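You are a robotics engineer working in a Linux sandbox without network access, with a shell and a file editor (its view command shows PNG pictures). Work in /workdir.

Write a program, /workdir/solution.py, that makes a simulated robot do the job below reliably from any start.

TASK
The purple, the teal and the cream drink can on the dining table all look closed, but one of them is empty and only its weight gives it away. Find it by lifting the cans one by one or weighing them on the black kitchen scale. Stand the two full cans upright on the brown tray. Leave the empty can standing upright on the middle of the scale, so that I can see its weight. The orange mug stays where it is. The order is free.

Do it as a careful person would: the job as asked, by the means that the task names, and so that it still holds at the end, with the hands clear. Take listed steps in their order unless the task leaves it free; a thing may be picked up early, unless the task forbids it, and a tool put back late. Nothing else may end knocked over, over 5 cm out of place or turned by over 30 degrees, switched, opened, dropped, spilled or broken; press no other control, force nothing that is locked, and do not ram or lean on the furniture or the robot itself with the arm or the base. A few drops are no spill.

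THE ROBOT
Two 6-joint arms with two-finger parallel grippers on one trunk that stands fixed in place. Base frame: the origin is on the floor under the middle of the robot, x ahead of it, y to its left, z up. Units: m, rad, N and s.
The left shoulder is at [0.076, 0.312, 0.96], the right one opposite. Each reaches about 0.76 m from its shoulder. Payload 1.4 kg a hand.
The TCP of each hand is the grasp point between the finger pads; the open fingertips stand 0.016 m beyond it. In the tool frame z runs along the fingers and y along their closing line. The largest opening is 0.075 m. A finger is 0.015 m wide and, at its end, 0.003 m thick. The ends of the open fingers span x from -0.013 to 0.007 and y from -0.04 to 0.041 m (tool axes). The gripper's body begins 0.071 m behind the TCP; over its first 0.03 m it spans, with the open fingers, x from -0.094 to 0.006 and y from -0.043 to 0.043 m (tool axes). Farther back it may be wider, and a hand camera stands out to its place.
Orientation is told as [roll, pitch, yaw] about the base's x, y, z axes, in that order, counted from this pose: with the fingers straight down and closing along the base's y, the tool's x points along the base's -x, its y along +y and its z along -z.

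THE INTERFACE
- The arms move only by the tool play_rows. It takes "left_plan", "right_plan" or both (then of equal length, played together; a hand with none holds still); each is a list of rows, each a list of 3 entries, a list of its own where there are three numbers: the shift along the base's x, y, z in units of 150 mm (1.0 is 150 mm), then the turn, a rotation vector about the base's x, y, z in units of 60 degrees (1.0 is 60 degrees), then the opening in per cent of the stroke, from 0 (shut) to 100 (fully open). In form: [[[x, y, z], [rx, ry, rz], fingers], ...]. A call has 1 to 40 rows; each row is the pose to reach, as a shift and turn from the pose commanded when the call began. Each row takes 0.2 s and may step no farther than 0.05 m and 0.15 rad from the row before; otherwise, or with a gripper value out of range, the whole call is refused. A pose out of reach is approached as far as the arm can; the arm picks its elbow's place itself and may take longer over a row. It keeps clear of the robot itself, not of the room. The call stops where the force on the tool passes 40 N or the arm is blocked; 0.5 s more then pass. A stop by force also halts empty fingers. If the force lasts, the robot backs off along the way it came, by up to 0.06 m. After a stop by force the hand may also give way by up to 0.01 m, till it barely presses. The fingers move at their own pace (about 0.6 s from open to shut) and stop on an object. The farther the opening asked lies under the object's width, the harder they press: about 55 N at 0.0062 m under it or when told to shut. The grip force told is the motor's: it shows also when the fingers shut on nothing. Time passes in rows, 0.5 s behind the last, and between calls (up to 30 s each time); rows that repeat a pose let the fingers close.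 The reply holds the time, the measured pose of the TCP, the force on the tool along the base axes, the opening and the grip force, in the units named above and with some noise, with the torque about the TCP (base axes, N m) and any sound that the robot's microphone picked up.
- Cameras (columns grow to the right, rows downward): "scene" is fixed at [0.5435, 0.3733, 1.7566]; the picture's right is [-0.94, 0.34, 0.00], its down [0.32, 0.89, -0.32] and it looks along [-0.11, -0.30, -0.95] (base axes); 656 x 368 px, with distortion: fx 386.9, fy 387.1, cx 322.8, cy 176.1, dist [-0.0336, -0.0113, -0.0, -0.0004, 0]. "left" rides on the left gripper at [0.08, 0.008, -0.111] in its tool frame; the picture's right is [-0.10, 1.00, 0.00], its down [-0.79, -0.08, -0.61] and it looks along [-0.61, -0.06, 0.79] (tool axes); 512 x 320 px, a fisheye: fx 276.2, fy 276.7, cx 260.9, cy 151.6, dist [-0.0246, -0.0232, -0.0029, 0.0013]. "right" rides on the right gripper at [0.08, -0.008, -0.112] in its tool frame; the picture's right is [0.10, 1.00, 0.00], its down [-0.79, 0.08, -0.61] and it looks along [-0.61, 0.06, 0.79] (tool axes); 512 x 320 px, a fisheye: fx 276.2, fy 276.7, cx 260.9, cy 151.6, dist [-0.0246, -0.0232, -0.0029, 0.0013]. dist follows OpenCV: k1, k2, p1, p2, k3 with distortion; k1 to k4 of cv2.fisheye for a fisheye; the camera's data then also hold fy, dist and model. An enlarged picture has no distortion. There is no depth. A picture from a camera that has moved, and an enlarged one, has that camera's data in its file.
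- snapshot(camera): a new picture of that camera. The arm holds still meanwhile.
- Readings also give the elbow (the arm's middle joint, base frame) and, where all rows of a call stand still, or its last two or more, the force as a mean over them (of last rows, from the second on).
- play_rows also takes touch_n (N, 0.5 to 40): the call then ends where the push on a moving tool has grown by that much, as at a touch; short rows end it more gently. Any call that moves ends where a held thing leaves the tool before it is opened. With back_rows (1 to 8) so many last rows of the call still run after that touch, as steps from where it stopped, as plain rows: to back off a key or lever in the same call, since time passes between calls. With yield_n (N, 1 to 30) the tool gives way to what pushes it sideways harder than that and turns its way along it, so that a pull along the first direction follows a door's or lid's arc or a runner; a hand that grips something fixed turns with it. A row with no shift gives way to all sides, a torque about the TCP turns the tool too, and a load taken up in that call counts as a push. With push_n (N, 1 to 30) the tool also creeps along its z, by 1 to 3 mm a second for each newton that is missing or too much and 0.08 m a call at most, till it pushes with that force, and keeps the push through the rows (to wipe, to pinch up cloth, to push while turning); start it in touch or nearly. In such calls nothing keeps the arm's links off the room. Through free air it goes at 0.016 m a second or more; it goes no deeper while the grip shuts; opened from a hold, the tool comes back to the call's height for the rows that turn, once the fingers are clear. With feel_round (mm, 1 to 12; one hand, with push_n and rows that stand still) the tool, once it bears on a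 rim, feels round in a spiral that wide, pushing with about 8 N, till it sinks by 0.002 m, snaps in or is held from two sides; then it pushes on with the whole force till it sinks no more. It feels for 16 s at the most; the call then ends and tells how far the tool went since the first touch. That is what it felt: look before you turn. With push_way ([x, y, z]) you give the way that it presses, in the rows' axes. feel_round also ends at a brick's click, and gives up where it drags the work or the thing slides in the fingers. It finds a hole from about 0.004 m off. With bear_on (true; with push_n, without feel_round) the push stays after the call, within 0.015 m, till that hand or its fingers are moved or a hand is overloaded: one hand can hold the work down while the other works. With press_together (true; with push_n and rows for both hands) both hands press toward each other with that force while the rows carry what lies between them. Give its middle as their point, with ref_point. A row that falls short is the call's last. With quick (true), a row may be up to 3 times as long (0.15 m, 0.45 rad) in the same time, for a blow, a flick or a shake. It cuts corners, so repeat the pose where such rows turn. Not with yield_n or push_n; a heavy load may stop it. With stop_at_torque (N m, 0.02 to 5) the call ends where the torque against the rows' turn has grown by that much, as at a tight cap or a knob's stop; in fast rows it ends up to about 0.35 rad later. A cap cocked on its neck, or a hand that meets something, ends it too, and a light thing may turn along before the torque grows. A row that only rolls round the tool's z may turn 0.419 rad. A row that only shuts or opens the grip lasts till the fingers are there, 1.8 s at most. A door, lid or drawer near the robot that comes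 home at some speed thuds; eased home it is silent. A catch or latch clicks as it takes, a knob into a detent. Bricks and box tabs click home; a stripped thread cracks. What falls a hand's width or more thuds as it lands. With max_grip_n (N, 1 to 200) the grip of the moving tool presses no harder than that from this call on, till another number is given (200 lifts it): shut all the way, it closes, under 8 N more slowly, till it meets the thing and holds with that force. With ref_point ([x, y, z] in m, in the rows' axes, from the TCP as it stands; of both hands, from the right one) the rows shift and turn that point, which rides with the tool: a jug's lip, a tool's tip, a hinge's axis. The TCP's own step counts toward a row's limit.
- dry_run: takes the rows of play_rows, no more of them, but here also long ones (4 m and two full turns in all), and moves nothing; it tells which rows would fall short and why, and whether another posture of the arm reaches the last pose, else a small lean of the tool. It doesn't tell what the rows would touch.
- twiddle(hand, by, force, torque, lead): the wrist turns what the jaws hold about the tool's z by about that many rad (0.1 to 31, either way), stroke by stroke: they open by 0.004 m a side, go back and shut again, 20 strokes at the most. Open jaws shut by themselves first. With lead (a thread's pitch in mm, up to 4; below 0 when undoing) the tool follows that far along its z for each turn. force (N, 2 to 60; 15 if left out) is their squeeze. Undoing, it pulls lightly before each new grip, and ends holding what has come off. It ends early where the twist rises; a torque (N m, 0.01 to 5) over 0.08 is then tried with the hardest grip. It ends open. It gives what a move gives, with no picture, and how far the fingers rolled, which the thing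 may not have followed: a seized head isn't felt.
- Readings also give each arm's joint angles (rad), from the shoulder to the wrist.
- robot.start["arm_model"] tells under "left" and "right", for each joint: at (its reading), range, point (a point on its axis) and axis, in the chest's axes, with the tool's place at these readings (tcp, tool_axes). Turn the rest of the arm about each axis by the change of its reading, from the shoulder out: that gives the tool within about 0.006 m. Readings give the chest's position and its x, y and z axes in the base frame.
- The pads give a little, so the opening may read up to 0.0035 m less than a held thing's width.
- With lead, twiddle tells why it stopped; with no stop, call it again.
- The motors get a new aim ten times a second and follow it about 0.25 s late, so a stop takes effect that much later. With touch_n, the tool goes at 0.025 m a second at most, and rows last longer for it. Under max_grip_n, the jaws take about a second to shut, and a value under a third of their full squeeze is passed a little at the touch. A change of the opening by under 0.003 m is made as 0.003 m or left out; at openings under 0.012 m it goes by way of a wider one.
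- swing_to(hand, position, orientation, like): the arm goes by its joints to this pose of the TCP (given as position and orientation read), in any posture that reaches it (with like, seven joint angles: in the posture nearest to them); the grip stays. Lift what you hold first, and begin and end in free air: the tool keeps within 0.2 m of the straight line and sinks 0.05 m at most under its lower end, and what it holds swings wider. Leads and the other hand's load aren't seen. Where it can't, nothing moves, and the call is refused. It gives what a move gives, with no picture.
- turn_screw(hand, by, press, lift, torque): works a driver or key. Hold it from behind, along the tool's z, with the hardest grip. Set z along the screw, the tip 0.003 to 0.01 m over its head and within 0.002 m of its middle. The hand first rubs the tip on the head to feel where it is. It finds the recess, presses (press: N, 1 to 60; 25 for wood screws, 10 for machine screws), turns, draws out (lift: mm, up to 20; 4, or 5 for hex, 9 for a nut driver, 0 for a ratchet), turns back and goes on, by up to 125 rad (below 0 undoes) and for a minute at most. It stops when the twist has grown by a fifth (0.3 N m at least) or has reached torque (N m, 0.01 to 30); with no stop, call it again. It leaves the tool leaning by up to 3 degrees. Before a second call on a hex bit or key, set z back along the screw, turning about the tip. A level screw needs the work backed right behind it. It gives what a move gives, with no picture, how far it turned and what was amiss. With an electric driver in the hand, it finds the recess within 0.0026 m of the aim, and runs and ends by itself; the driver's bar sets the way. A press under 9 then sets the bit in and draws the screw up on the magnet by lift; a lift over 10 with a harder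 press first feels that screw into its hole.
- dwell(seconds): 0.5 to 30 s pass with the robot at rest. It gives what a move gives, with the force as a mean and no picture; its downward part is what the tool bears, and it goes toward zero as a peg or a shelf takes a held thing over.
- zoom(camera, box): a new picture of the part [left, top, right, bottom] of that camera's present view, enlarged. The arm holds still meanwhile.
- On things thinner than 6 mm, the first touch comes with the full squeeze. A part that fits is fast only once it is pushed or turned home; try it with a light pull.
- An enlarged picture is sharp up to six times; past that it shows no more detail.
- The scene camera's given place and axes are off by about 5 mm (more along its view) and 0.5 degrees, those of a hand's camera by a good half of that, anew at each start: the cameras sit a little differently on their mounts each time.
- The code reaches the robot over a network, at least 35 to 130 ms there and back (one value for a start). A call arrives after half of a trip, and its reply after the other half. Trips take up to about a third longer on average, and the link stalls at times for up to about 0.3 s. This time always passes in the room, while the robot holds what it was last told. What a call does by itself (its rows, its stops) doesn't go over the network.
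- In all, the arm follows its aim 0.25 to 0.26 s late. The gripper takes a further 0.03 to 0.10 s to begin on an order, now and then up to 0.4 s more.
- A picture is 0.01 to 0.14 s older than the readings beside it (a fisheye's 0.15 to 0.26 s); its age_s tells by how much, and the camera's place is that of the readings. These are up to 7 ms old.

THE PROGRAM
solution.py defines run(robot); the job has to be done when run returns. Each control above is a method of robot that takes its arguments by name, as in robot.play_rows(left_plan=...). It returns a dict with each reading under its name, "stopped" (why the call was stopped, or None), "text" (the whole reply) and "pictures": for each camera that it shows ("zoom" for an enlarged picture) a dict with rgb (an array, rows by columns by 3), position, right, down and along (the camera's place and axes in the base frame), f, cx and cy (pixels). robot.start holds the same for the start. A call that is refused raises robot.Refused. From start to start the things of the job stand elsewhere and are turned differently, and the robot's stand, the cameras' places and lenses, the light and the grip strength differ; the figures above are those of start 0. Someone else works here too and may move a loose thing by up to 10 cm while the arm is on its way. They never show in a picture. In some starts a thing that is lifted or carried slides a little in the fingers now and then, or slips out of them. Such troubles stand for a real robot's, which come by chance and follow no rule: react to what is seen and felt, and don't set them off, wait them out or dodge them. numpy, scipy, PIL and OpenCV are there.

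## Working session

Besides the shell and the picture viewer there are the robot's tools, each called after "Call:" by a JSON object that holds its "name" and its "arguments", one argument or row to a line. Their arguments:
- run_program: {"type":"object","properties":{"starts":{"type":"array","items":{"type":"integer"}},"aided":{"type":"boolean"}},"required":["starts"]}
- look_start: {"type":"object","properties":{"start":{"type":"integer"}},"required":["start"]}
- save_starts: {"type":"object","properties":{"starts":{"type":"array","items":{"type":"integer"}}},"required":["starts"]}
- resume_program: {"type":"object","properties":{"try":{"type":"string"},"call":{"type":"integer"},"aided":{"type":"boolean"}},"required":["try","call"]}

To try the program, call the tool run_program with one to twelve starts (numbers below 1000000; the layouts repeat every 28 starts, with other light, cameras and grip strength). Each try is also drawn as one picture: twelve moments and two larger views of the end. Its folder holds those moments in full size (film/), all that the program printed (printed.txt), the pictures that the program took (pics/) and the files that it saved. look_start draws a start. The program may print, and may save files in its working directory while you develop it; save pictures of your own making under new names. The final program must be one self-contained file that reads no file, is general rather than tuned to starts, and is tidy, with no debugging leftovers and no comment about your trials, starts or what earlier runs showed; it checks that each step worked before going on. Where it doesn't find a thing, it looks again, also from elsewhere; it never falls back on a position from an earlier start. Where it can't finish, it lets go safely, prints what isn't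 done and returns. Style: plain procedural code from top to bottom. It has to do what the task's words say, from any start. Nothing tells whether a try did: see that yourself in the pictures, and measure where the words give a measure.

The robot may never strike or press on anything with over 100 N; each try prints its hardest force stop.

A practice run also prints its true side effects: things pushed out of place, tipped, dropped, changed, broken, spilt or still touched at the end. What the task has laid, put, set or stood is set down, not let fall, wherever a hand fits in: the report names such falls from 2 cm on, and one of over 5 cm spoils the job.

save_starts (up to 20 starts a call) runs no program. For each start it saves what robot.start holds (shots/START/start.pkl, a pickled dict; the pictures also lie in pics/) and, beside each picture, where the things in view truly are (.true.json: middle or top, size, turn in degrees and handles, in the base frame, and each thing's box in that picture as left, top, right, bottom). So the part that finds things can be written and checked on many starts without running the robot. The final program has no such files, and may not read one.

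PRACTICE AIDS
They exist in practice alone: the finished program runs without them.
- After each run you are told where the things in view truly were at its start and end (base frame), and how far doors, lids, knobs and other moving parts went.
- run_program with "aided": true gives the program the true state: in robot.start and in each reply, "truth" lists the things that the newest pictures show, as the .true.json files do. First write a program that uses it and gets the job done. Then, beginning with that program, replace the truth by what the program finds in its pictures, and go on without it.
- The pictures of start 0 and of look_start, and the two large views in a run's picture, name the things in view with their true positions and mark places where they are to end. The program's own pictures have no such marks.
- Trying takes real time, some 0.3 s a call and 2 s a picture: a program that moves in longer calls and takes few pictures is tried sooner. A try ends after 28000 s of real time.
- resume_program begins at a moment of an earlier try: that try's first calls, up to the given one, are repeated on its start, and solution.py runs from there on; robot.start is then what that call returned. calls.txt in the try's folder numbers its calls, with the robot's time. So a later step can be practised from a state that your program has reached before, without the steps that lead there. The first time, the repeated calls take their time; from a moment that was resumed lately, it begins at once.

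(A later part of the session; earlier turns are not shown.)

Call:
{"name": "run_program", "arguments": {
  "starts": [240,241,242,243,244,245,246,247,248,249],
  "aided": true
}}

```text
start 240: the program ran to its end; ended at 388 s after 331 calls; force stops 0; side effects: drink can tipped; drink can is still touched; picture: runs/037_start240/film.png
truly, at the start (base frame, m): drink can middle [0.334, 0.085, 0.808], turned -34.0 degrees; amenity tray middle [0.608, 0.11, 0.758], turned -7.0 degrees; drink can middle [0.307, -0.111, 0.808], turned -97.0 degrees; empty can middle [0.425, -0.081, 0.808], turned 13.0 degrees; kitchen scale pan top [0.58, -0.181, 0.765], turned 180.0 degrees; kitchen scale tare button middle [0.525, -0.077, 0.766], slid to -0.0 (shut 0.0, open 0.002); kitchen scale middle [0.58, -0.163, 0.756], turned 180.0 degrees
truly, at the end (base frame, m): drink can middle [0.376, 0.07, 0.799], turned 18.0 degrees; amenity tray middle [0.608, 0.11, 0.758], turned -7.0 degrees; drink can middle [0.307, -0.111, 0.808], turned -97.0 degrees; empty can middle [0.425, -0.081, 0.808], turned 13.0 degrees; kitchen scale pan top [0.58, -0.181, 0.765], turned 180.0 degrees; kitchen scale tare button middle [0.525, -0.077, 0.766], slid to -0.0 (shut 0.0, open 0.002); kitchen scale middle [0.58, -0.163, 0.756], turned 180.0 degrees
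truly, parts that move: kitchen scale tare button slides from 0 (shut) to 2 (open) mm: -0 at the start, -0 to -0 on the way, -0 at the end
dropped at depth -0.010
Setback: the can slipped out of the fingers
Setback: nothing was felt under the can
Setback: nothing was felt under the can
Setback: nothing was felt under the can
Setback: nothing was felt under the can
Setback: nothing was felt under the can
Setback: nothing was felt under the can
Not done: the empty can was not seen standing on the middle of the scale.
Not done: 2 of the full cans not seen standing on the tray.

start 241: the program ran to its end; ended at 182 s after 123 calls; force stops 0; side effects: none; picture: runs/037_start241/film.png
truly, at the start (base frame, m): drink can middle [0.349, 0.185, 0.808], turned -149.0 degrees; amenity tray middle [0.608, 0.202, 0.758], turned 32.0 degrees; drink can middle [0.338, -0.04, 0.808], turned -76.0 degrees; empty can middle [0.433, 0.022, 0.808], turned 80.0 degrees; kitchen scale pan top [0.58, -0.081, 0.765], turned 180.0 degrees; kitchen scale tare button middle [0.525, 0.023, 0.766], slid to -0.0 (shut 0.0, open 0.002); kitchen scale middle [0.58, -0.063, 0.756], turned 180.0 degrees
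truly, at the end (base frame, m): drink can middle [0.674, 0.216, 0.813], turned -28.0 degrees; amenity tray middle [0.605, 0.208, 0.758], turned 32.0 degrees; drink can middle [0.338, -0.04, 0.808], turned -76.0 degrees; empty can middle [0.433, 0.022, 0.808], turned 80.0 degrees; kitchen scale pan top [0.58, -0.081, 0.765], turned 180.0 degrees
truly, parts that move: kitchen scale tare button slides from 0 (shut) to 2 (open) mm: -0 at the start, -0 to -0 on the way, -0 at the end
dropped at depth 0.023
Setback: the can slipped out of the fingers

start 242: the program ran to its end; ended at 444 s after 325 calls; force stops 0; side effects: drink can tipped; picture: runs/037_start242/film.png
truly, at the start (base frame, m): drink can middle [0.344, 0.166, 0.808], turned -116.0 degrees; amenity tray middle [0.648, 0.101, 0.758], turned 1.0 degrees; drink can middle [0.354, -0.139, 0.808], turned 90.0 degrees; empty can middle [0.373, -0.046, 0.808], turned -51.0 degrees; kitchen scale pan top [0.58, -0.131, 0.765], turned 180.0 degrees; kitchen scale tare button middle [0.525, -0.027, 0.766], slid to -0.0 (shut 0.0, open 0.002); kitchen scale middle [0.58, -0.113, 0.756], turned 180.0 degrees
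truly, at the end (base frame, m): drink can middle [0.4, 0.103, 0.78], turned -97.0 degrees; amenity tray middle [0.648, 0.101, 0.758], turned 1.0 degrees; drink can middle [0.354, -0.139, 0.808], turned 90.0 degrees; empty can middle [0.373, -0.046, 0.808], turned -51.0 degrees; kitchen scale pan top [0.58, -0.131, 0.765], turned 180.0 degrees
truly, parts that move: kitchen scale tare button slides from 0 (shut) to 2 (open) mm: -0 at the start, -0 to -0 on the way, -0 at the end
dropped at depth -0.011
Setback: the can slipped out of the fingers
Setback: the left arm stopped in row 15 (left hand): the held thing left the tool; the commanded pose is now 
Setback: only 2 of the cans were found
Setback: only 2 of the cans were found
Setback: only 2 of the cans were found
Setback: only 2 of the cans were found
Not done: the empty can was not seen standing on the middle of the scale.
Not done: 2 of the full cans not seen standing on the tray.

start 243: the program ran to its end; ended at 391 s after 342 calls; force stops 0; side effects: none; picture: runs/037_start243/film.png
truly, at the start (base frame, m): drink can middle [0.387, 0.234, 0.808], turned -25.0 degrees; amenity tray middle [0.631, 0.192, 0.758], turned 10.0 degrees; drink can middle [0.429, -0.088, 0.808], turned 151.0 degrees; empty can middle [0.33, 0.103, 0.808], turned 107.0 degrees; kitchen scale pan top [0.58, -0.081, 0.765], turned 180.0 degrees; kitchen scale tare button middle [0.525, 0.023, 0.766], slid to -0.0 (shut 0.0, open 0.002); kitchen scale middle [0.58, -0.063, 0.756], turned 180.0 degrees
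truly, at the end (base frame, m): drink can middle [0.387, 0.197, 0.808], turned -45.0 degrees; amenity tray middle [0.631, 0.192, 0.758], turned 10.0 degrees; drink can middle [0.429, -0.088, 0.808], turned 151.0 degrees; empty can middle [0.33, 0.103, 0.808], turned 107.0 degrees; kitchen scale pan top [0.58, -0.081, 0.765], turned 180.0 degrees
truly, parts that move: kitchen scale tare button slides from 0 (shut) to 2 (open) mm: -0 at the start, -0 to -0 on the way, -0 at the end
dropped at depth -0.018
Setback: the can slipped out of the fingers
Setback: nothing was felt under the can
Setback: nothing was felt under the can
Setback: nothing was felt under the can
Setback: nothing was felt under the can
Setback: nothing was felt under the can
Not done: the empty can was not seen standing on the middle of the scale.
Not done: 2 of the full cans not seen standing on the tray.

start 244: the program ran to its end; ended at 120 s after 80 calls; force stops 0; side effects: none; picture: runs/037_start244/film.png
truly, at the start (base frame, m): drink can middle [0.315, 0.181, 0.808], turned 143.0 degrees; amenity tray middle [0.636, 0.106, 0.758], turned -5.0 degrees; drink can middle [0.311, -0.115, 0.808], turned -139.0 degrees; empty can middle [0.387, 0.056, 0.808], turned -70.0 degrees; kitchen scale pan top [0.58, -0.131, 0.765], turned 180.0 degrees; kitchen scale tare button middle [0.525, -0.027, 0.766], slid to -0.0 (shut 0.0, open 0.002); kitchen scale middle [0.58, -0.113, 0.756], turned 180.0 degrees
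truly, at the end (base frame, m): drink can middle [0.48, 0.145, 0.808], turned 146.0 degrees; amenity tray middle [0.636, 0.106, 0.758], turned -5.0 degrees; drink can middle [0.311, -0.115, 0.808], turned -139.0 degrees; empty can middle [0.387, 0.056, 0.808], turned -70.0 degrees; kitchen scale pan top [0.58, -0.131, 0.765], turned 180.0 degrees
truly, parts that move: kitchen scale tare button slides from 0 (shut) to 2 (open) mm: -0 at the start, -0 to -0 on the way, -0 at the end
Setback: the can slid in the fingers as it was lifted
dropped at depth -0.020
Setback: the can slipped out of the fingers

start 245: the program ran to its end; ended at 190 s after 125 calls; force stops 0; side effects: none; picture: runs/037_start245/film.png
truly, at the start (base frame, m): drink can middle [0.414, 0.251, 0.808], turned -17.0 degrees; amenity tray middle [0.68, 0.233, 0.758], turned -4.0 degrees; drink can middle [0.427, -0.09, 0.808], turned -82.0 degrees; empty can middle [0.315, 0.116, 0.808], turned -132.0 degrees; kitchen scale pan top [0.58, -0.081, 0.765], turned 180.0 degrees; kitchen scale tare button middle [0.525, 0.023, 0.766], slid to -0.0 (shut 0.0, open 0.002); kitchen scale middle [0.58, -0.063, 0.756], turned 180.0 degrees
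truly, at the end (base frame, m): drink can middle [0.69, 0.226, 0.813], turned -34.0 degrees; amenity tray middle [0.68, 0.233, 0.758], turned -4.0 degrees; drink can middle [0.427, -0.09, 0.808], turned -82.0 degrees; empty can middle [0.315, 0.116, 0.808], turned -132.0 degrees; kitchen scale pan top [0.58, -0.081, 0.765], turned 180.0 degrees
truly, parts that move: kitchen scale tare button slides from 0 (shut) to 2 (open) mm: -0 at the start, -0 to -0 on the way, -0 at the end
dropped at depth 0.013
Setback: the can slipped out of the fingers

start 246: the program ran to its end; ended at 254 s after 177 calls; force stops 0; side effects: drink can tipped; picture: runs/037_start246/film.png
truly, at the start (base frame, m): drink can middle [0.347, 0.104, 0.808], turned 33.0 degrees; amenity tray middle [0.606, 0.166, 0.758], turned -26.0 degrees; drink can middle [0.324, -0.167, 0.808], turned 63.0 degrees; empty can middle [0.387, -0.011, 0.808], turned 147.0 degrees; kitchen scale pan top [0.58, -0.131, 0.765], turned 180.0 degrees; kitchen scale tare button middle [0.525, -0.027, 0.766], slid to -0.0 (shut 0.0, open 0.002); kitchen scale middle [0.58, -0.113, 0.756], turned 180.0 degrees
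truly, at the end (base frame, m): drink can middle [0.42, 0.04, 0.78], turned 47.0 degrees; amenity tray middle [0.606, 0.166, 0.758], turned -26.0 degrees; drink can middle [0.324, -0.167, 0.808], turned 63.0 degrees; empty can middle [0.387, -0.023, 0.808], turned 132.0 degrees; kitchen scale pan top [0.58, -0.131, 0.765], turned 180.0 degrees
truly, parts that move: kitchen scale tare button slides from 0 (shut) to 2 (open) mm: -0 at the start, -0 to -0 on the way, -0 at the end
Setback: the can slipped out of the fingers
Setback: the fallen can cannot be stood up
Setback: the fallen can cannot be stood up

start 247: the program ran to its end; ended at 230 s after 148 calls; force stops 0; side effects: none; picture: runs/037_start247/film.png
truly, at the start (base frame, m): drink can middle [0.358, 0.209, 0.808], turned -157.0 degrees; amenity tray middle [0.587, 0.173, 0.758], turned -5.0 degrees; drink can middle [0.314, -0.119, 0.808], turned 142.0 degrees; empty can middle [0.44, 0.024, 0.808], turned -4.0 degrees; kitchen scale pan top [0.58, -0.081, 0.765], turned 180.0 degrees; kitchen scale tare button middle [0.525, 0.023, 0.766], slid to -0.0 (shut 0.0, open 0.002); kitchen scale middle [0.58, -0.063, 0.756], turned 180.0 degrees
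truly, at the end (base frame, m): drink can middle [0.347, 0.157, 0.808], turned -130.0 degrees; amenity tray middle [0.587, 0.173, 0.758], turned -5.0 degrees; drink can middle [0.314, -0.119, 0.808], turned 142.0 degrees; empty can middle [0.44, 0.024, 0.808], turned -4.0 degrees; kitchen scale pan top [0.58, -0.081, 0.765], turned 180.0 degrees
truly, parts that move: kitchen scale tare button slides from 0 (shut) to 2 (open) mm: -0 at the start, -0 to -0 on the way, -0 at the end
Setback: the can slipped out of the fingers
dropped at depth -0.017
Setback: the can slipped out of the fingers

start 248: the program ran to its end; ended at 217 s after 135 calls; force stops 0; side effects: none; picture: runs/037_start248/film.png
truly, at the start (base frame, m): drink can middle [0.308, 0.189, 0.808], turned 169.0 degrees; amenity tray middle [0.656, 0.171, 0.758], turned -169.0 degrees; drink can middle [0.375, -0.154, 0.808], turned 2.0 degrees; empty can middle [0.382, 0.021, 0.808], turned -107.0 degrees; kitchen scale pan top [0.58, -0.081, 0.765], turned 180.0 degrees; kitchen scale tare button middle [0.525, 0.023, 0.766], slid to -0.0 (shut 0.0, open 0.002); kitchen scale middle [0.58, -0.063, 0.756], turned 180.0 degrees
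truly, at the end (base frame, m): drink can middle [0.394, 0.143, 0.808], turned -178.0 degrees; amenity tray middle [0.656, 0.171, 0.758], turned -169.0 degrees; drink can middle [0.375, -0.154, 0.808], turned 2.0 degrees; empty can middle [0.382, 0.021, 0.808], turned -107.0 degrees; kitchen scale pan top [0.58, -0.081, 0.765], turned 180.0 degrees
truly, parts that move: kitchen scale tare button slides from 0 (shut) to 2 (open) mm: -0 at the start, -0 to -0 on the way, -0 at the end
Setback: the can is not where it was seen
dropped at depth 0.002
Setback: the can slipped out of the fingers

start 249: the program ran to its end; ended at 491 s after 359 calls; force stops 0; side effects: drink can tipped; drink can is still touched; picture: runs/037_start249/film.png
truly, at the start (base frame, m): drink can middle [0.468, 0.111, 0.808], turned -107.0 degrees; amenity tray middle [0.665, 0.147, 0.758], turned -157.0 degrees; drink can middle [0.316, -0.121, 0.808], turned 101.0 degrees; empty can middle [0.303, 0.038, 0.808], turned 13.0 degrees; kitchen scale pan top [0.58, -0.131, 0.765], turned 180.0 degrees; kitchen scale tare button middle [0.525, -0.027, 0.766], slid to -0.0 (shut 0.0, open 0.002); kitchen scale middle [0.58, -0.113, 0.756], turned 180.0 degrees
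truly, at the end (base frame, m): drink can middle [0.417, -0.136, 0.8], turned -113.0 degrees; amenity tray middle [0.665, 0.147, 0.758], turned -157.0 degrees; drink can middle [0.316, -0.121, 0.808], turned 101.0 degrees; empty can middle [0.303, 0.038, 0.808], turned 13.0 degrees; kitchen scale pan top [0.58, -0.131, 0.765], turned 180.0 degrees; kitchen scale tare button middle [0.525, -0.027, 0.766], slid to -0.0 (shut 0.0, open 0.002); kitchen scale middle [0.58, -0.113, 0.756], turned 180.0 degrees; mug middle [0.811, -0.093, 0.793], turned 180.0 degrees
truly, parts that move: kitchen scale tare button slides from 0 (shut) to 2 (open) mm: -0 at the start, -0 to -0 on the way, -0 at the end
dropped at depth -0.015
Setback: the can slipped out of the fingers
Setback: the right arm stopped in row 20 (right hand): the held thing left the tool; the commanded pose is no
Setback: nothing was felt under the can
Setback: nothing was felt under the can
Setback: nothing was felt under the can
Setback: nothing was felt under the can
Setback: nothing was felt under the can
Not done: the empty can was not seen standing on the middle of the scale.
Not done: 2 of the full cans not seen standing on the tray.
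```

```bash
cd /workdir && ls && wc -l main.py && sed -n 1,330p main.py
```

```text
ang.py
bev.pkl
bev.py
bev2.py
bset.pkl
bset.py
bt.py
calls.py
clean.py
cs2.py
cs3.py
cs4.py
cset.py
dbg.py
dbg_box.py
dbg_heft.py
dbg_look.py
dbg_rim.py
dbg_void.py
e1.py
e10.py
e11.py
e12.py
e13.py
e14.py
e15.py
e16.py
e17.py
e18.py
e19.py
e2.py
e20.py
e3.py
e4.py
e5.py
e6.py
e7.py
e8.py
e9.py
ed.py
errdata.pkl
errfit.py
errmodel.py
errmodel2.py
exp
final.py
fr.py
fr2.py
gd.py
ge.py
gf.py
gr.py
hov.py
hov2.py
hs.py
kin.py
lay.py
lg.py
ly.py
main.py
mk.py
mk2.py
mont.py
mugt.py
offl.py
ov.py
per.py
pics
plc.py
rel.py
runs
s1.py
scn.py
scn2.py
shots
sl.py
sl2.py
slips.py
solution.py
start0
stats.py
t1.py
tab.py
tr.py
viz.py
zset.pkl
zset.py
zt.py
1265 main.py
"""Find the empty drink can, stand it on the scale, and stand the two full cans on the tray."""
import itertools
from types import SimpleNamespace as Record

import cv2
import numpy as np
from scipy.spatial import ConvexHull
from scipy.spatial.transform import Rotation

UP = np.array([0., 0., 1.])

# Sizes of the things (m)
TABLE = .747
CAN_R, CAN_H, BODY_H, LABEL_HALF, LID_R, MUG_R = .033, .122, .105, .0445, .0273, .037
TRAY_HALF, TRAY_RIM, TRAY_FLOOR, TRAY_WALL = np.array([.12, .07]), .022, .008, .008
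SCALE_HALF, SCALE_TOP = np.array([.11, .085]), .018
DISPLAY_HALF, DISPLAY_AT, PAN_AT = np.array([.013, .03]), .086, -.018
BUTTON_R, BUTTON_BESIDE = .009, .055

# The arms (m, rad)
SIDE = {'left': 1, 'right': -1}
UPPER_ARM, FOREARM, FOREARM_BEND, WRIST_LINK = .264, .2522, .24, .074
WRIST, STROKE = np.array([-.044, 0, -.166]), .075
TRUNK_FRONT, TRUNK_TOP = .15, .93
STIFFNESS = np.array([80, 80, 80, 10, 10, 10])
STICTION = np.radians([.15, .55, .45, .35, .25, .15])
ERROR_SPREAD = np.r_[np.radians([.6, 1.2, .8, 1.5, 1.3, 2.5]), .011, .011, .008]
LOOK_NOISE = np.array([.002, .002, .002, .008, .008, .008])
HAND_BALLS = np.array([  # x, y, z in tool axes, and radius
    [-.003, .040, .008, .009], [-.010, .048, -.022, .014], [-.020, .052, -.058, .020],
    [-.003, -.040, .008, .009], [-.010, -.048, -.022, .014], [-.020, -.052, -.058, .020],
    [-.020, 0, -.090, .030], [-.044, 0, -.130, .035], [-.044, 0, -.190, .045],
    [.040, 0, -.115, .012], [.087, 0, -.120, .018]])

# Handling (m, rad, N)
GRIP_HEIGHT, OVERSHOOT = .09, .004
SOFT_TOUCH, PIVOT_GRIP, LIGHT_GRIP, FIRM_GRIP = 7, 9, 13, 25
HOLD_OPENING = 100 * (2 * CAN_R - .005) / STROKE  # so that the fingers don't snap at the top of a can that slips
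CARRY_HEIGHT = TABLE + .042
CLEAR_HEIGHT = TABLE + .24
HANG_HEIGHT, HANG_ANGLE = TABLE + .135, .44
WORK_MIDDLE, WORK_HALF = np.array([.56, .02, TABLE]), np.array([.34, .38])
TILTS = np.radians(np.arange(25, 76, 5))
SWERVES = np.radians(np.arange(-60, 61, 10))
LEAST_LEEWAY, AMPLE_LEEWAY = .010, .030
HEAVY = 1.8
MOST_ROUNDS, MOST_SETBACKS = 20, 6


# ---------------------------------------------------------------- geometry

def turn(vector):
    return Rotation.from_rotvec(vector).as_matrix()


def turn_between(new, old):
    return Rotation.from_matrix(new @ np.linalg.inv(old)).as_rotvec()


def level(angle):
    return np.stack([np.cos(angle), np.sin(angle), np.zeros_like(angle)], -1)


def apart(a, b):
    return np.linalg.norm((np.asarray(a) - b)[..., :2], axis=-1)


def at_height(point, height):
    return np.array([point[0], point[1], height])


def hand_axes(yaw, tilt):
    """Tool axes, as columns, of a hand that faces yaw and is tilted forward from straight down."""
    yaw, tilt = np.broadcast_arrays(np.asarray(yaw, float), np.asarray(tilt, float))
    sin, cos = np.sin(tilt)[..., None], np.cos(tilt)[..., None]
    return np.stack([-cos * level(yaw) - sin * UP, level(yaw + np.pi / 2), sin * level(yaw) - cos * UP], -1)


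def box_axes(box):
    return level(np.array([box.yaw, box.yaw + np.pi / 2]))


def inset(box, points):
    """How far the points lie inside the outline of the tray or the scale."""
    return (box.half - np.abs((points - box.centre) @ box_axes(box).T)).min(-1)


def arc_outline(centre, radius, angles):
    """Outlines are rows of a point and the line's direction there."""
    return np.hstack([centre + radius * level(angles), level(angles + np.pi / 2)])


def ring_outline(centre, radius, count=120):
    return arc_outline(centre, radius, np.linspace(0, 2 * np.pi, count, endpoint=False))


def box_sides(centre, yaw, half, corner=.014, step=.005):
    axes, sides = level(np.array([yaw, yaw + np.pi / 2])), []
    for k, side in itertools.product((0, 1), (-1, 1)):
        points = centre + np.arange(corner - half[k], half[k] - corner + 1e-6, step)[:, None] * axes[k]
        sides.append(np.hstack([points + side * half[1 - k] * axes[1 - k], 0 * points + axes[k]]))
    return sides


def box_outline(centre, yaw, half, corner=.014, step=.005):
    return np.vstack(box_sides(centre, yaw, half, corner, step))


def top_outline(foot):
    return np.vstack([ring_outline(foot + CAN_H * UP, LID_R, 82), ring_outline(foot + BODY_H * UP, CAN_R, 82)])


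def can_outline(foot, eye):
    """The rim, the rings and the two flanks of a standing can, as they show from the eye. From above, no flanks."""
    top = foot + CAN_H * UP
    bearing = np.arctan2(*(eye - top)[1::-1])
    graze = np.arccos(CAN_R / max(apart(eye, top), CAN_R))
    if apart(eye, top) < .2 * (eye - top)[2]:
        return top_outline(foot)
    parts = [ring_outline(top, LID_R, 40)]
    for depth, radius, count in ((.0085, .0297, 10), (.017, CAN_R, 20), (.106, CAN_R, 14)):
        parts.append(arc_outline(top - depth * UP, radius, bearing + np.linspace(-.85, .85, count) * graze))
    depth = np.r_[np.linspace(.006, .015, 4), np.linspace(.018, .105, 36)][:, None]
    slope = .42 * (depth < .017)
    for out in level(bearing + np.array([-graze, graze])):
        parts.append(np.hstack([top + (CAN_R - (.017 - depth) * slope) * out - depth * UP, UP - slope * out]))
    return np.vstack(parts)


def rim_outline(box):
    return box_outline(box.centre, box.yaw, box.half - .002)


def outline_of(feet, boxes):
    """The outline of standing cans and of boxes, as a function of the place that they are seen from."""
    return lambda eye: np.vstack([can_outline(foot, eye) for foot in feet] + [rim_outline(box) for box in boxes])


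def lying_outline(centre, axis, eye):
    """The flanks of a lying can and the two ends of its label, as they show from the eye."""
    side = np.cross(axis, eye - centre)
    side /= np.linalg.norm(side)
    front, angle = np.cross(side, axis), np.linspace(-1.1, 1.1, 18)[:, None]
    ring = CAN_R * (np.cos(angle) * front + np.sin(angle) * side)
    flank = np.linspace(-LABEL_HALF, LABEL_HALF, 36)[:, None] * axis
    parts = []
    for sign in (-1, 1):
        parts.append(np.hstack([centre + sign * CAN_R * side + flank, axis + 0 * flank]))
        parts.append(np.hstack([centre + sign * LABEL_HALF * axis + ring, np.cross(axis, ring) / CAN_R]))
    return np.vstack(parts)


# ---------------------------------------------------------------- pictures

def project(camera, points):
    offset = np.asarray(points, float) - camera['position']
    x, y, z = offset @ camera['right'], offset @ camera['down'], offset @ camera['along']
    k = camera.get('dist')
    if camera.get('model') == 'fisheye':
        radius = np.maximum(np.hypot(x, y), 1e-9)
        angle = np.minimum(np.arctan2(radius, z), 1.4)
        gain = angle * np.polyval([k[3], k[2], k[1], k[0], 1], angle ** 2) / radius
    else:
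        gain = 1 / np.maximum(z, 1e-3)
        if k is not None:
            gain = gain * np.polyval([k[4], k[1], k[0], 1], np.minimum((x * x + y * y) * gain ** 2, 1.6))
    return np.stack([camera['cx'] + camera['f'] * x * gain,
                     camera['cy'] + camera.get('fy', camera['f']) * y * gain], -1)


def in_view(camera, pixels):
    return ((pixels > 2) & (pixels < np.array(camera['rgb'].shape[1::-1]) - 3)).all(-1)


def camera_axes(camera):
    return np.stack([camera['right'], camera['down'], camera['along']], -1)


def displaced(camera, motion, pivot):
    """The camera after a shift (motion[:3]) and a turn about the pivot (motion[3:])."""
    rotation = turn(motion[3:6])
    right, down, along = (rotation @ camera_axes(camera)).T
    position = pivot + rotation @ (camera['position'] - pivot) + motion[:3]
    return dict(camera, position=position, right=right, down=down, along=along)


def sample(image, pixels):
    grid = np.asarray(pixels, np.float32).reshape(-1, pixels.shape[-2], 2)
    return cv2.remap(image, grid, None, cv2.INTER_LINEAR).reshape(pixels.shape[:-1] + image.shape[2:])


def edges_of(rgb):
    """Per pixel: the squared colour gradient, and its direction as a vector of twice the angle."""
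    lab = cv2.cvtColor(rgb.astype(np.float32) / 255, cv2.COLOR_RGB2Lab) * np.float32([1, 2, 2])
    lab = cv2.GaussianBlur(lab, (0, 0), .8)
    gx, gy = cv2.Sobel(lab, -1, 1, 0) / 8, cv2.Sobel(lab, -1, 0, 1) / 8
    xx, yy, xy = (gx * gx).sum(-1), (gy * gy).sum(-1), (gx * gy).sum(-1)
    return np.dstack([xx + yy, xx - yy, 2 * xy])


def directions(edges, faint=4):
    return edges[..., 1:] / (edges[..., :1] + faint)


def doubled(normals):
    return np.stack([normals[:, 0] ** 2 - normals[:, 1] ** 2, 2 * normals[:, 0] * normals[:, 1]], -1)


def trace(camera, outline):
    """Pixels and normals of an outline in the picture."""
    pixels = project(camera, outline[:, :3])
    along = project(camera, outline[:, :3] + 1e-4 * outline[:, 3:]) - pixels
    along /= np.maximum(np.linalg.norm(along, axis=-1, keepdims=True), 1e-12)
    return pixels, along[:, ::-1] * [-1, 1]


def support(camera, edges, outline):
    """The share of an outline that edges in the picture bear out."""
    pixels, normals = trace(camera, outline)
    total = (directions(sample(edges, pixels)) * doubled(normals)).sum()
    return total / max(in_view(camera, pixels).sum(), .5 * len(pixels))


def snap_to_edges(edges, curve, values, spread, reaches):
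    """Adjust the values until curve(values) lies on edges, searching so many pixels to each side."""
    values = np.array(values, float)
    for reach in reaches:
        pixels, normals = curve(values)
        offsets = np.arange(-reach, reach + .01, .5)
        found = sample(edges, pixels[:, None] + offsets[None, :, None] * normals[:, None])
        across = np.maximum((found[..., 1:] * doubled(normals)[:, None]).sum(-1), 0)
        peak = (across >= np.roll(across, 1, 1)) & (across > np.roll(across, -1, 1))
        merit = peak * across / (found[..., 0] + 4) * (1 + np.log1p(across / 9) / 4) * np.exp(-(offsets / reach) ** 2)
        row, best = np.arange(len(pixels)), merit[:, 1:-1].argmax(1) + 1
        before, on, after = (np.sqrt(across[row, best + k]) for k in (-1, 0, 1))
        gaps = offsets[best] + np.clip((after - before) / np.maximum(2 * on - before - after, 1e-6), -1, 1) / 4
        slopes = np.stack([((curve(values + 1e-3 * nudge)[0] - pixels) * normals).sum(-1) / 1e-3
                           for nudge in np.diag(spread)], -1)
        step = np.zeros(len(values))
        for _ in range(4):
            weight = merit[row, best] / (1 + ((gaps - slopes @ step) / (reach / 4 + .2)) ** 2) / 4
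            step = np.linalg.solve(slopes.T @ (weight[:, None] * slopes) + np.eye(len(values)),
                                   slopes.T @ (weight * gaps) - values / spread)
        values += step * spread
    return values


def top_view(camera, centre, half, pixel, yaw=0.):
    """A level patch of the room, redrawn as from straight above, and the place of each pixel."""
    ahead, left = np.meshgrid(np.arange(-half[0], half[0], pixel), np.arange(-half[1], half[1], pixel))
    places = centre + ahead[..., None] * level(yaw) + left[..., None] * level(yaw + np.pi / 2)
    pixels = project(camera, places).astype(np.float32)
    return cv2.remap(camera['rgb'], pixels, None, cv2.INTER_CUBIC, borderMode=cv2.BORDER_REPLICATE), places


def match(field, outline, pixel):
    """For each pixel of a top view, how well a level outline fits when centred there."""
    radius = int(np.abs(outline[:, :2]).max() / pixel) + 2
    stencil = np.zeros((2 * radius + 1, 2 * radius + 1, 2), np.float32)
    column, row = np.round(outline[:, :2].T / pixel).astype(int) + radius
    np.add.at(stencil, (row, column), -doubled(outline[:, 3:]) / len(outline))
    return sum(cv2.filter2D(field[..., k], -1, stencil[..., k], borderType=cv2.BORDER_CONSTANT) for k in (0, 1))


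def search_cans(camera, centre, half):
    """Standing cans within a level patch, best first, as (support, foot)."""
    view, places = top_view(camera, centre + CAN_H * UP, np.add(half, CAN_R), .0015)
    fit = match(directions(edges_of(view)), ring_outline(0 * UP, LID_R - .0005), .0015)
    edges = edges_of(camera['rgb'])
    peaks = (fit == cv2.dilate(fit, np.ones((5, 5)))) & (fit > .3) & (np.abs(places - centre)[..., :2] < half).all(-1)

    def outline(foot):
        return can_outline(foot, camera['position'])

    def refined(foot):
        shift = snap_to_edges(edges, lambda shift: trace(camera, outline(foot + np.r_[shift, 0])),
                              [0, 0], np.array([.003, .003]), (3, 2, 2))
        return foot + np.r_[shift, 0]

    def best_apart(feet, distance):
        kept = []
        rated = [(support(camera, edges, outline(foot)), foot) for foot in feet]
        for score, foot in sorted(rated, key=lambda item: -item[0]):
            if all(apart(foot, other) > distance for _, other in kept):
                kept.append((score, foot))
        return kept

    return best_apart([refined(foot) for _, foot in best_apart(places[peaks] - CAN_H * UP, .003)[:30]], 1.8 * CAN_R)


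def is_mug(camera, foot):
    """Whether the round thing there has the mug's wide rim rather than a can's lid."""
    field = directions(edges_of(top_view(camera, foot + CAN_H * UP, (.055, .055), .001)[0]), faint=40)
    rim, lid = (match(field, ring_outline(0 * UP, radius), .001).max() for radius in (MUG_R, LID_R - .0005))
    return rim > lid + .1


def search_boxes(camera, centre, half, box_half):
    """Rectangles of that size, plain inside, within a level patch, best first."""
    view, places = top_view(camera, centre, np.add(half, box_half[0]), .002)
    field = directions(edges_of(view))
    clutter = np.maximum(cv2.blur(np.linalg.norm(field, axis=-1), (60, 60)) - .5, 0)
    field = cv2.GaussianBlur(field, (0, 0), 1.)
    yaws = np.radians(np.arange(0, 180, 3))
    fits = np.dstack([match(field, box_outline(0 * UP, yaw, box_half - .002, step=.002), .002) for yaw in yaws])
    fit = fits.max(-1) - 2 * clutter
    peaks = (fit == cv2.dilate(fit, np.ones((21, 21)))) & (fit > .5)
    boxes = [Record(score=score, centre=place, yaw=yaw, half=box_half)
             for score, place, yaw in zip(fit[peaks], places[peaks], yaws[fits[peaks].argmax(-1)])]
    return sorted(boxes, key=lambda box: -box.score)[:4]


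def snap_box(camera, edges, box):
    """The box, shifted and turned a little so that its rim lies on edges."""
    def moved(change):
        return Record(centre=box.centre + np.r_[change[:2], 0], yaw=box.yaw + change[2], half=box.half)

    return moved(snap_to_edges(edges, lambda change: trace(camera, rim_outline(moved(change))),
                               [0, 0, 0], np.array([.004, .004, .05]), (6, 4, 3, 2)))


def as_tray(camera, guess):
    """The tray, if a close picture shows all four sides of its rim there; else None."""
    edges = edges_of(camera['rgb'])
    tray = snap_box(camera, edges, guess)
    weakest_side = min(support(camera, edges, side) for side in box_sides(tray.centre, tray.yaw, tray.half - .002))
    return tray if weakest_side > .4 else None


def as_scale(camera, guess):
```

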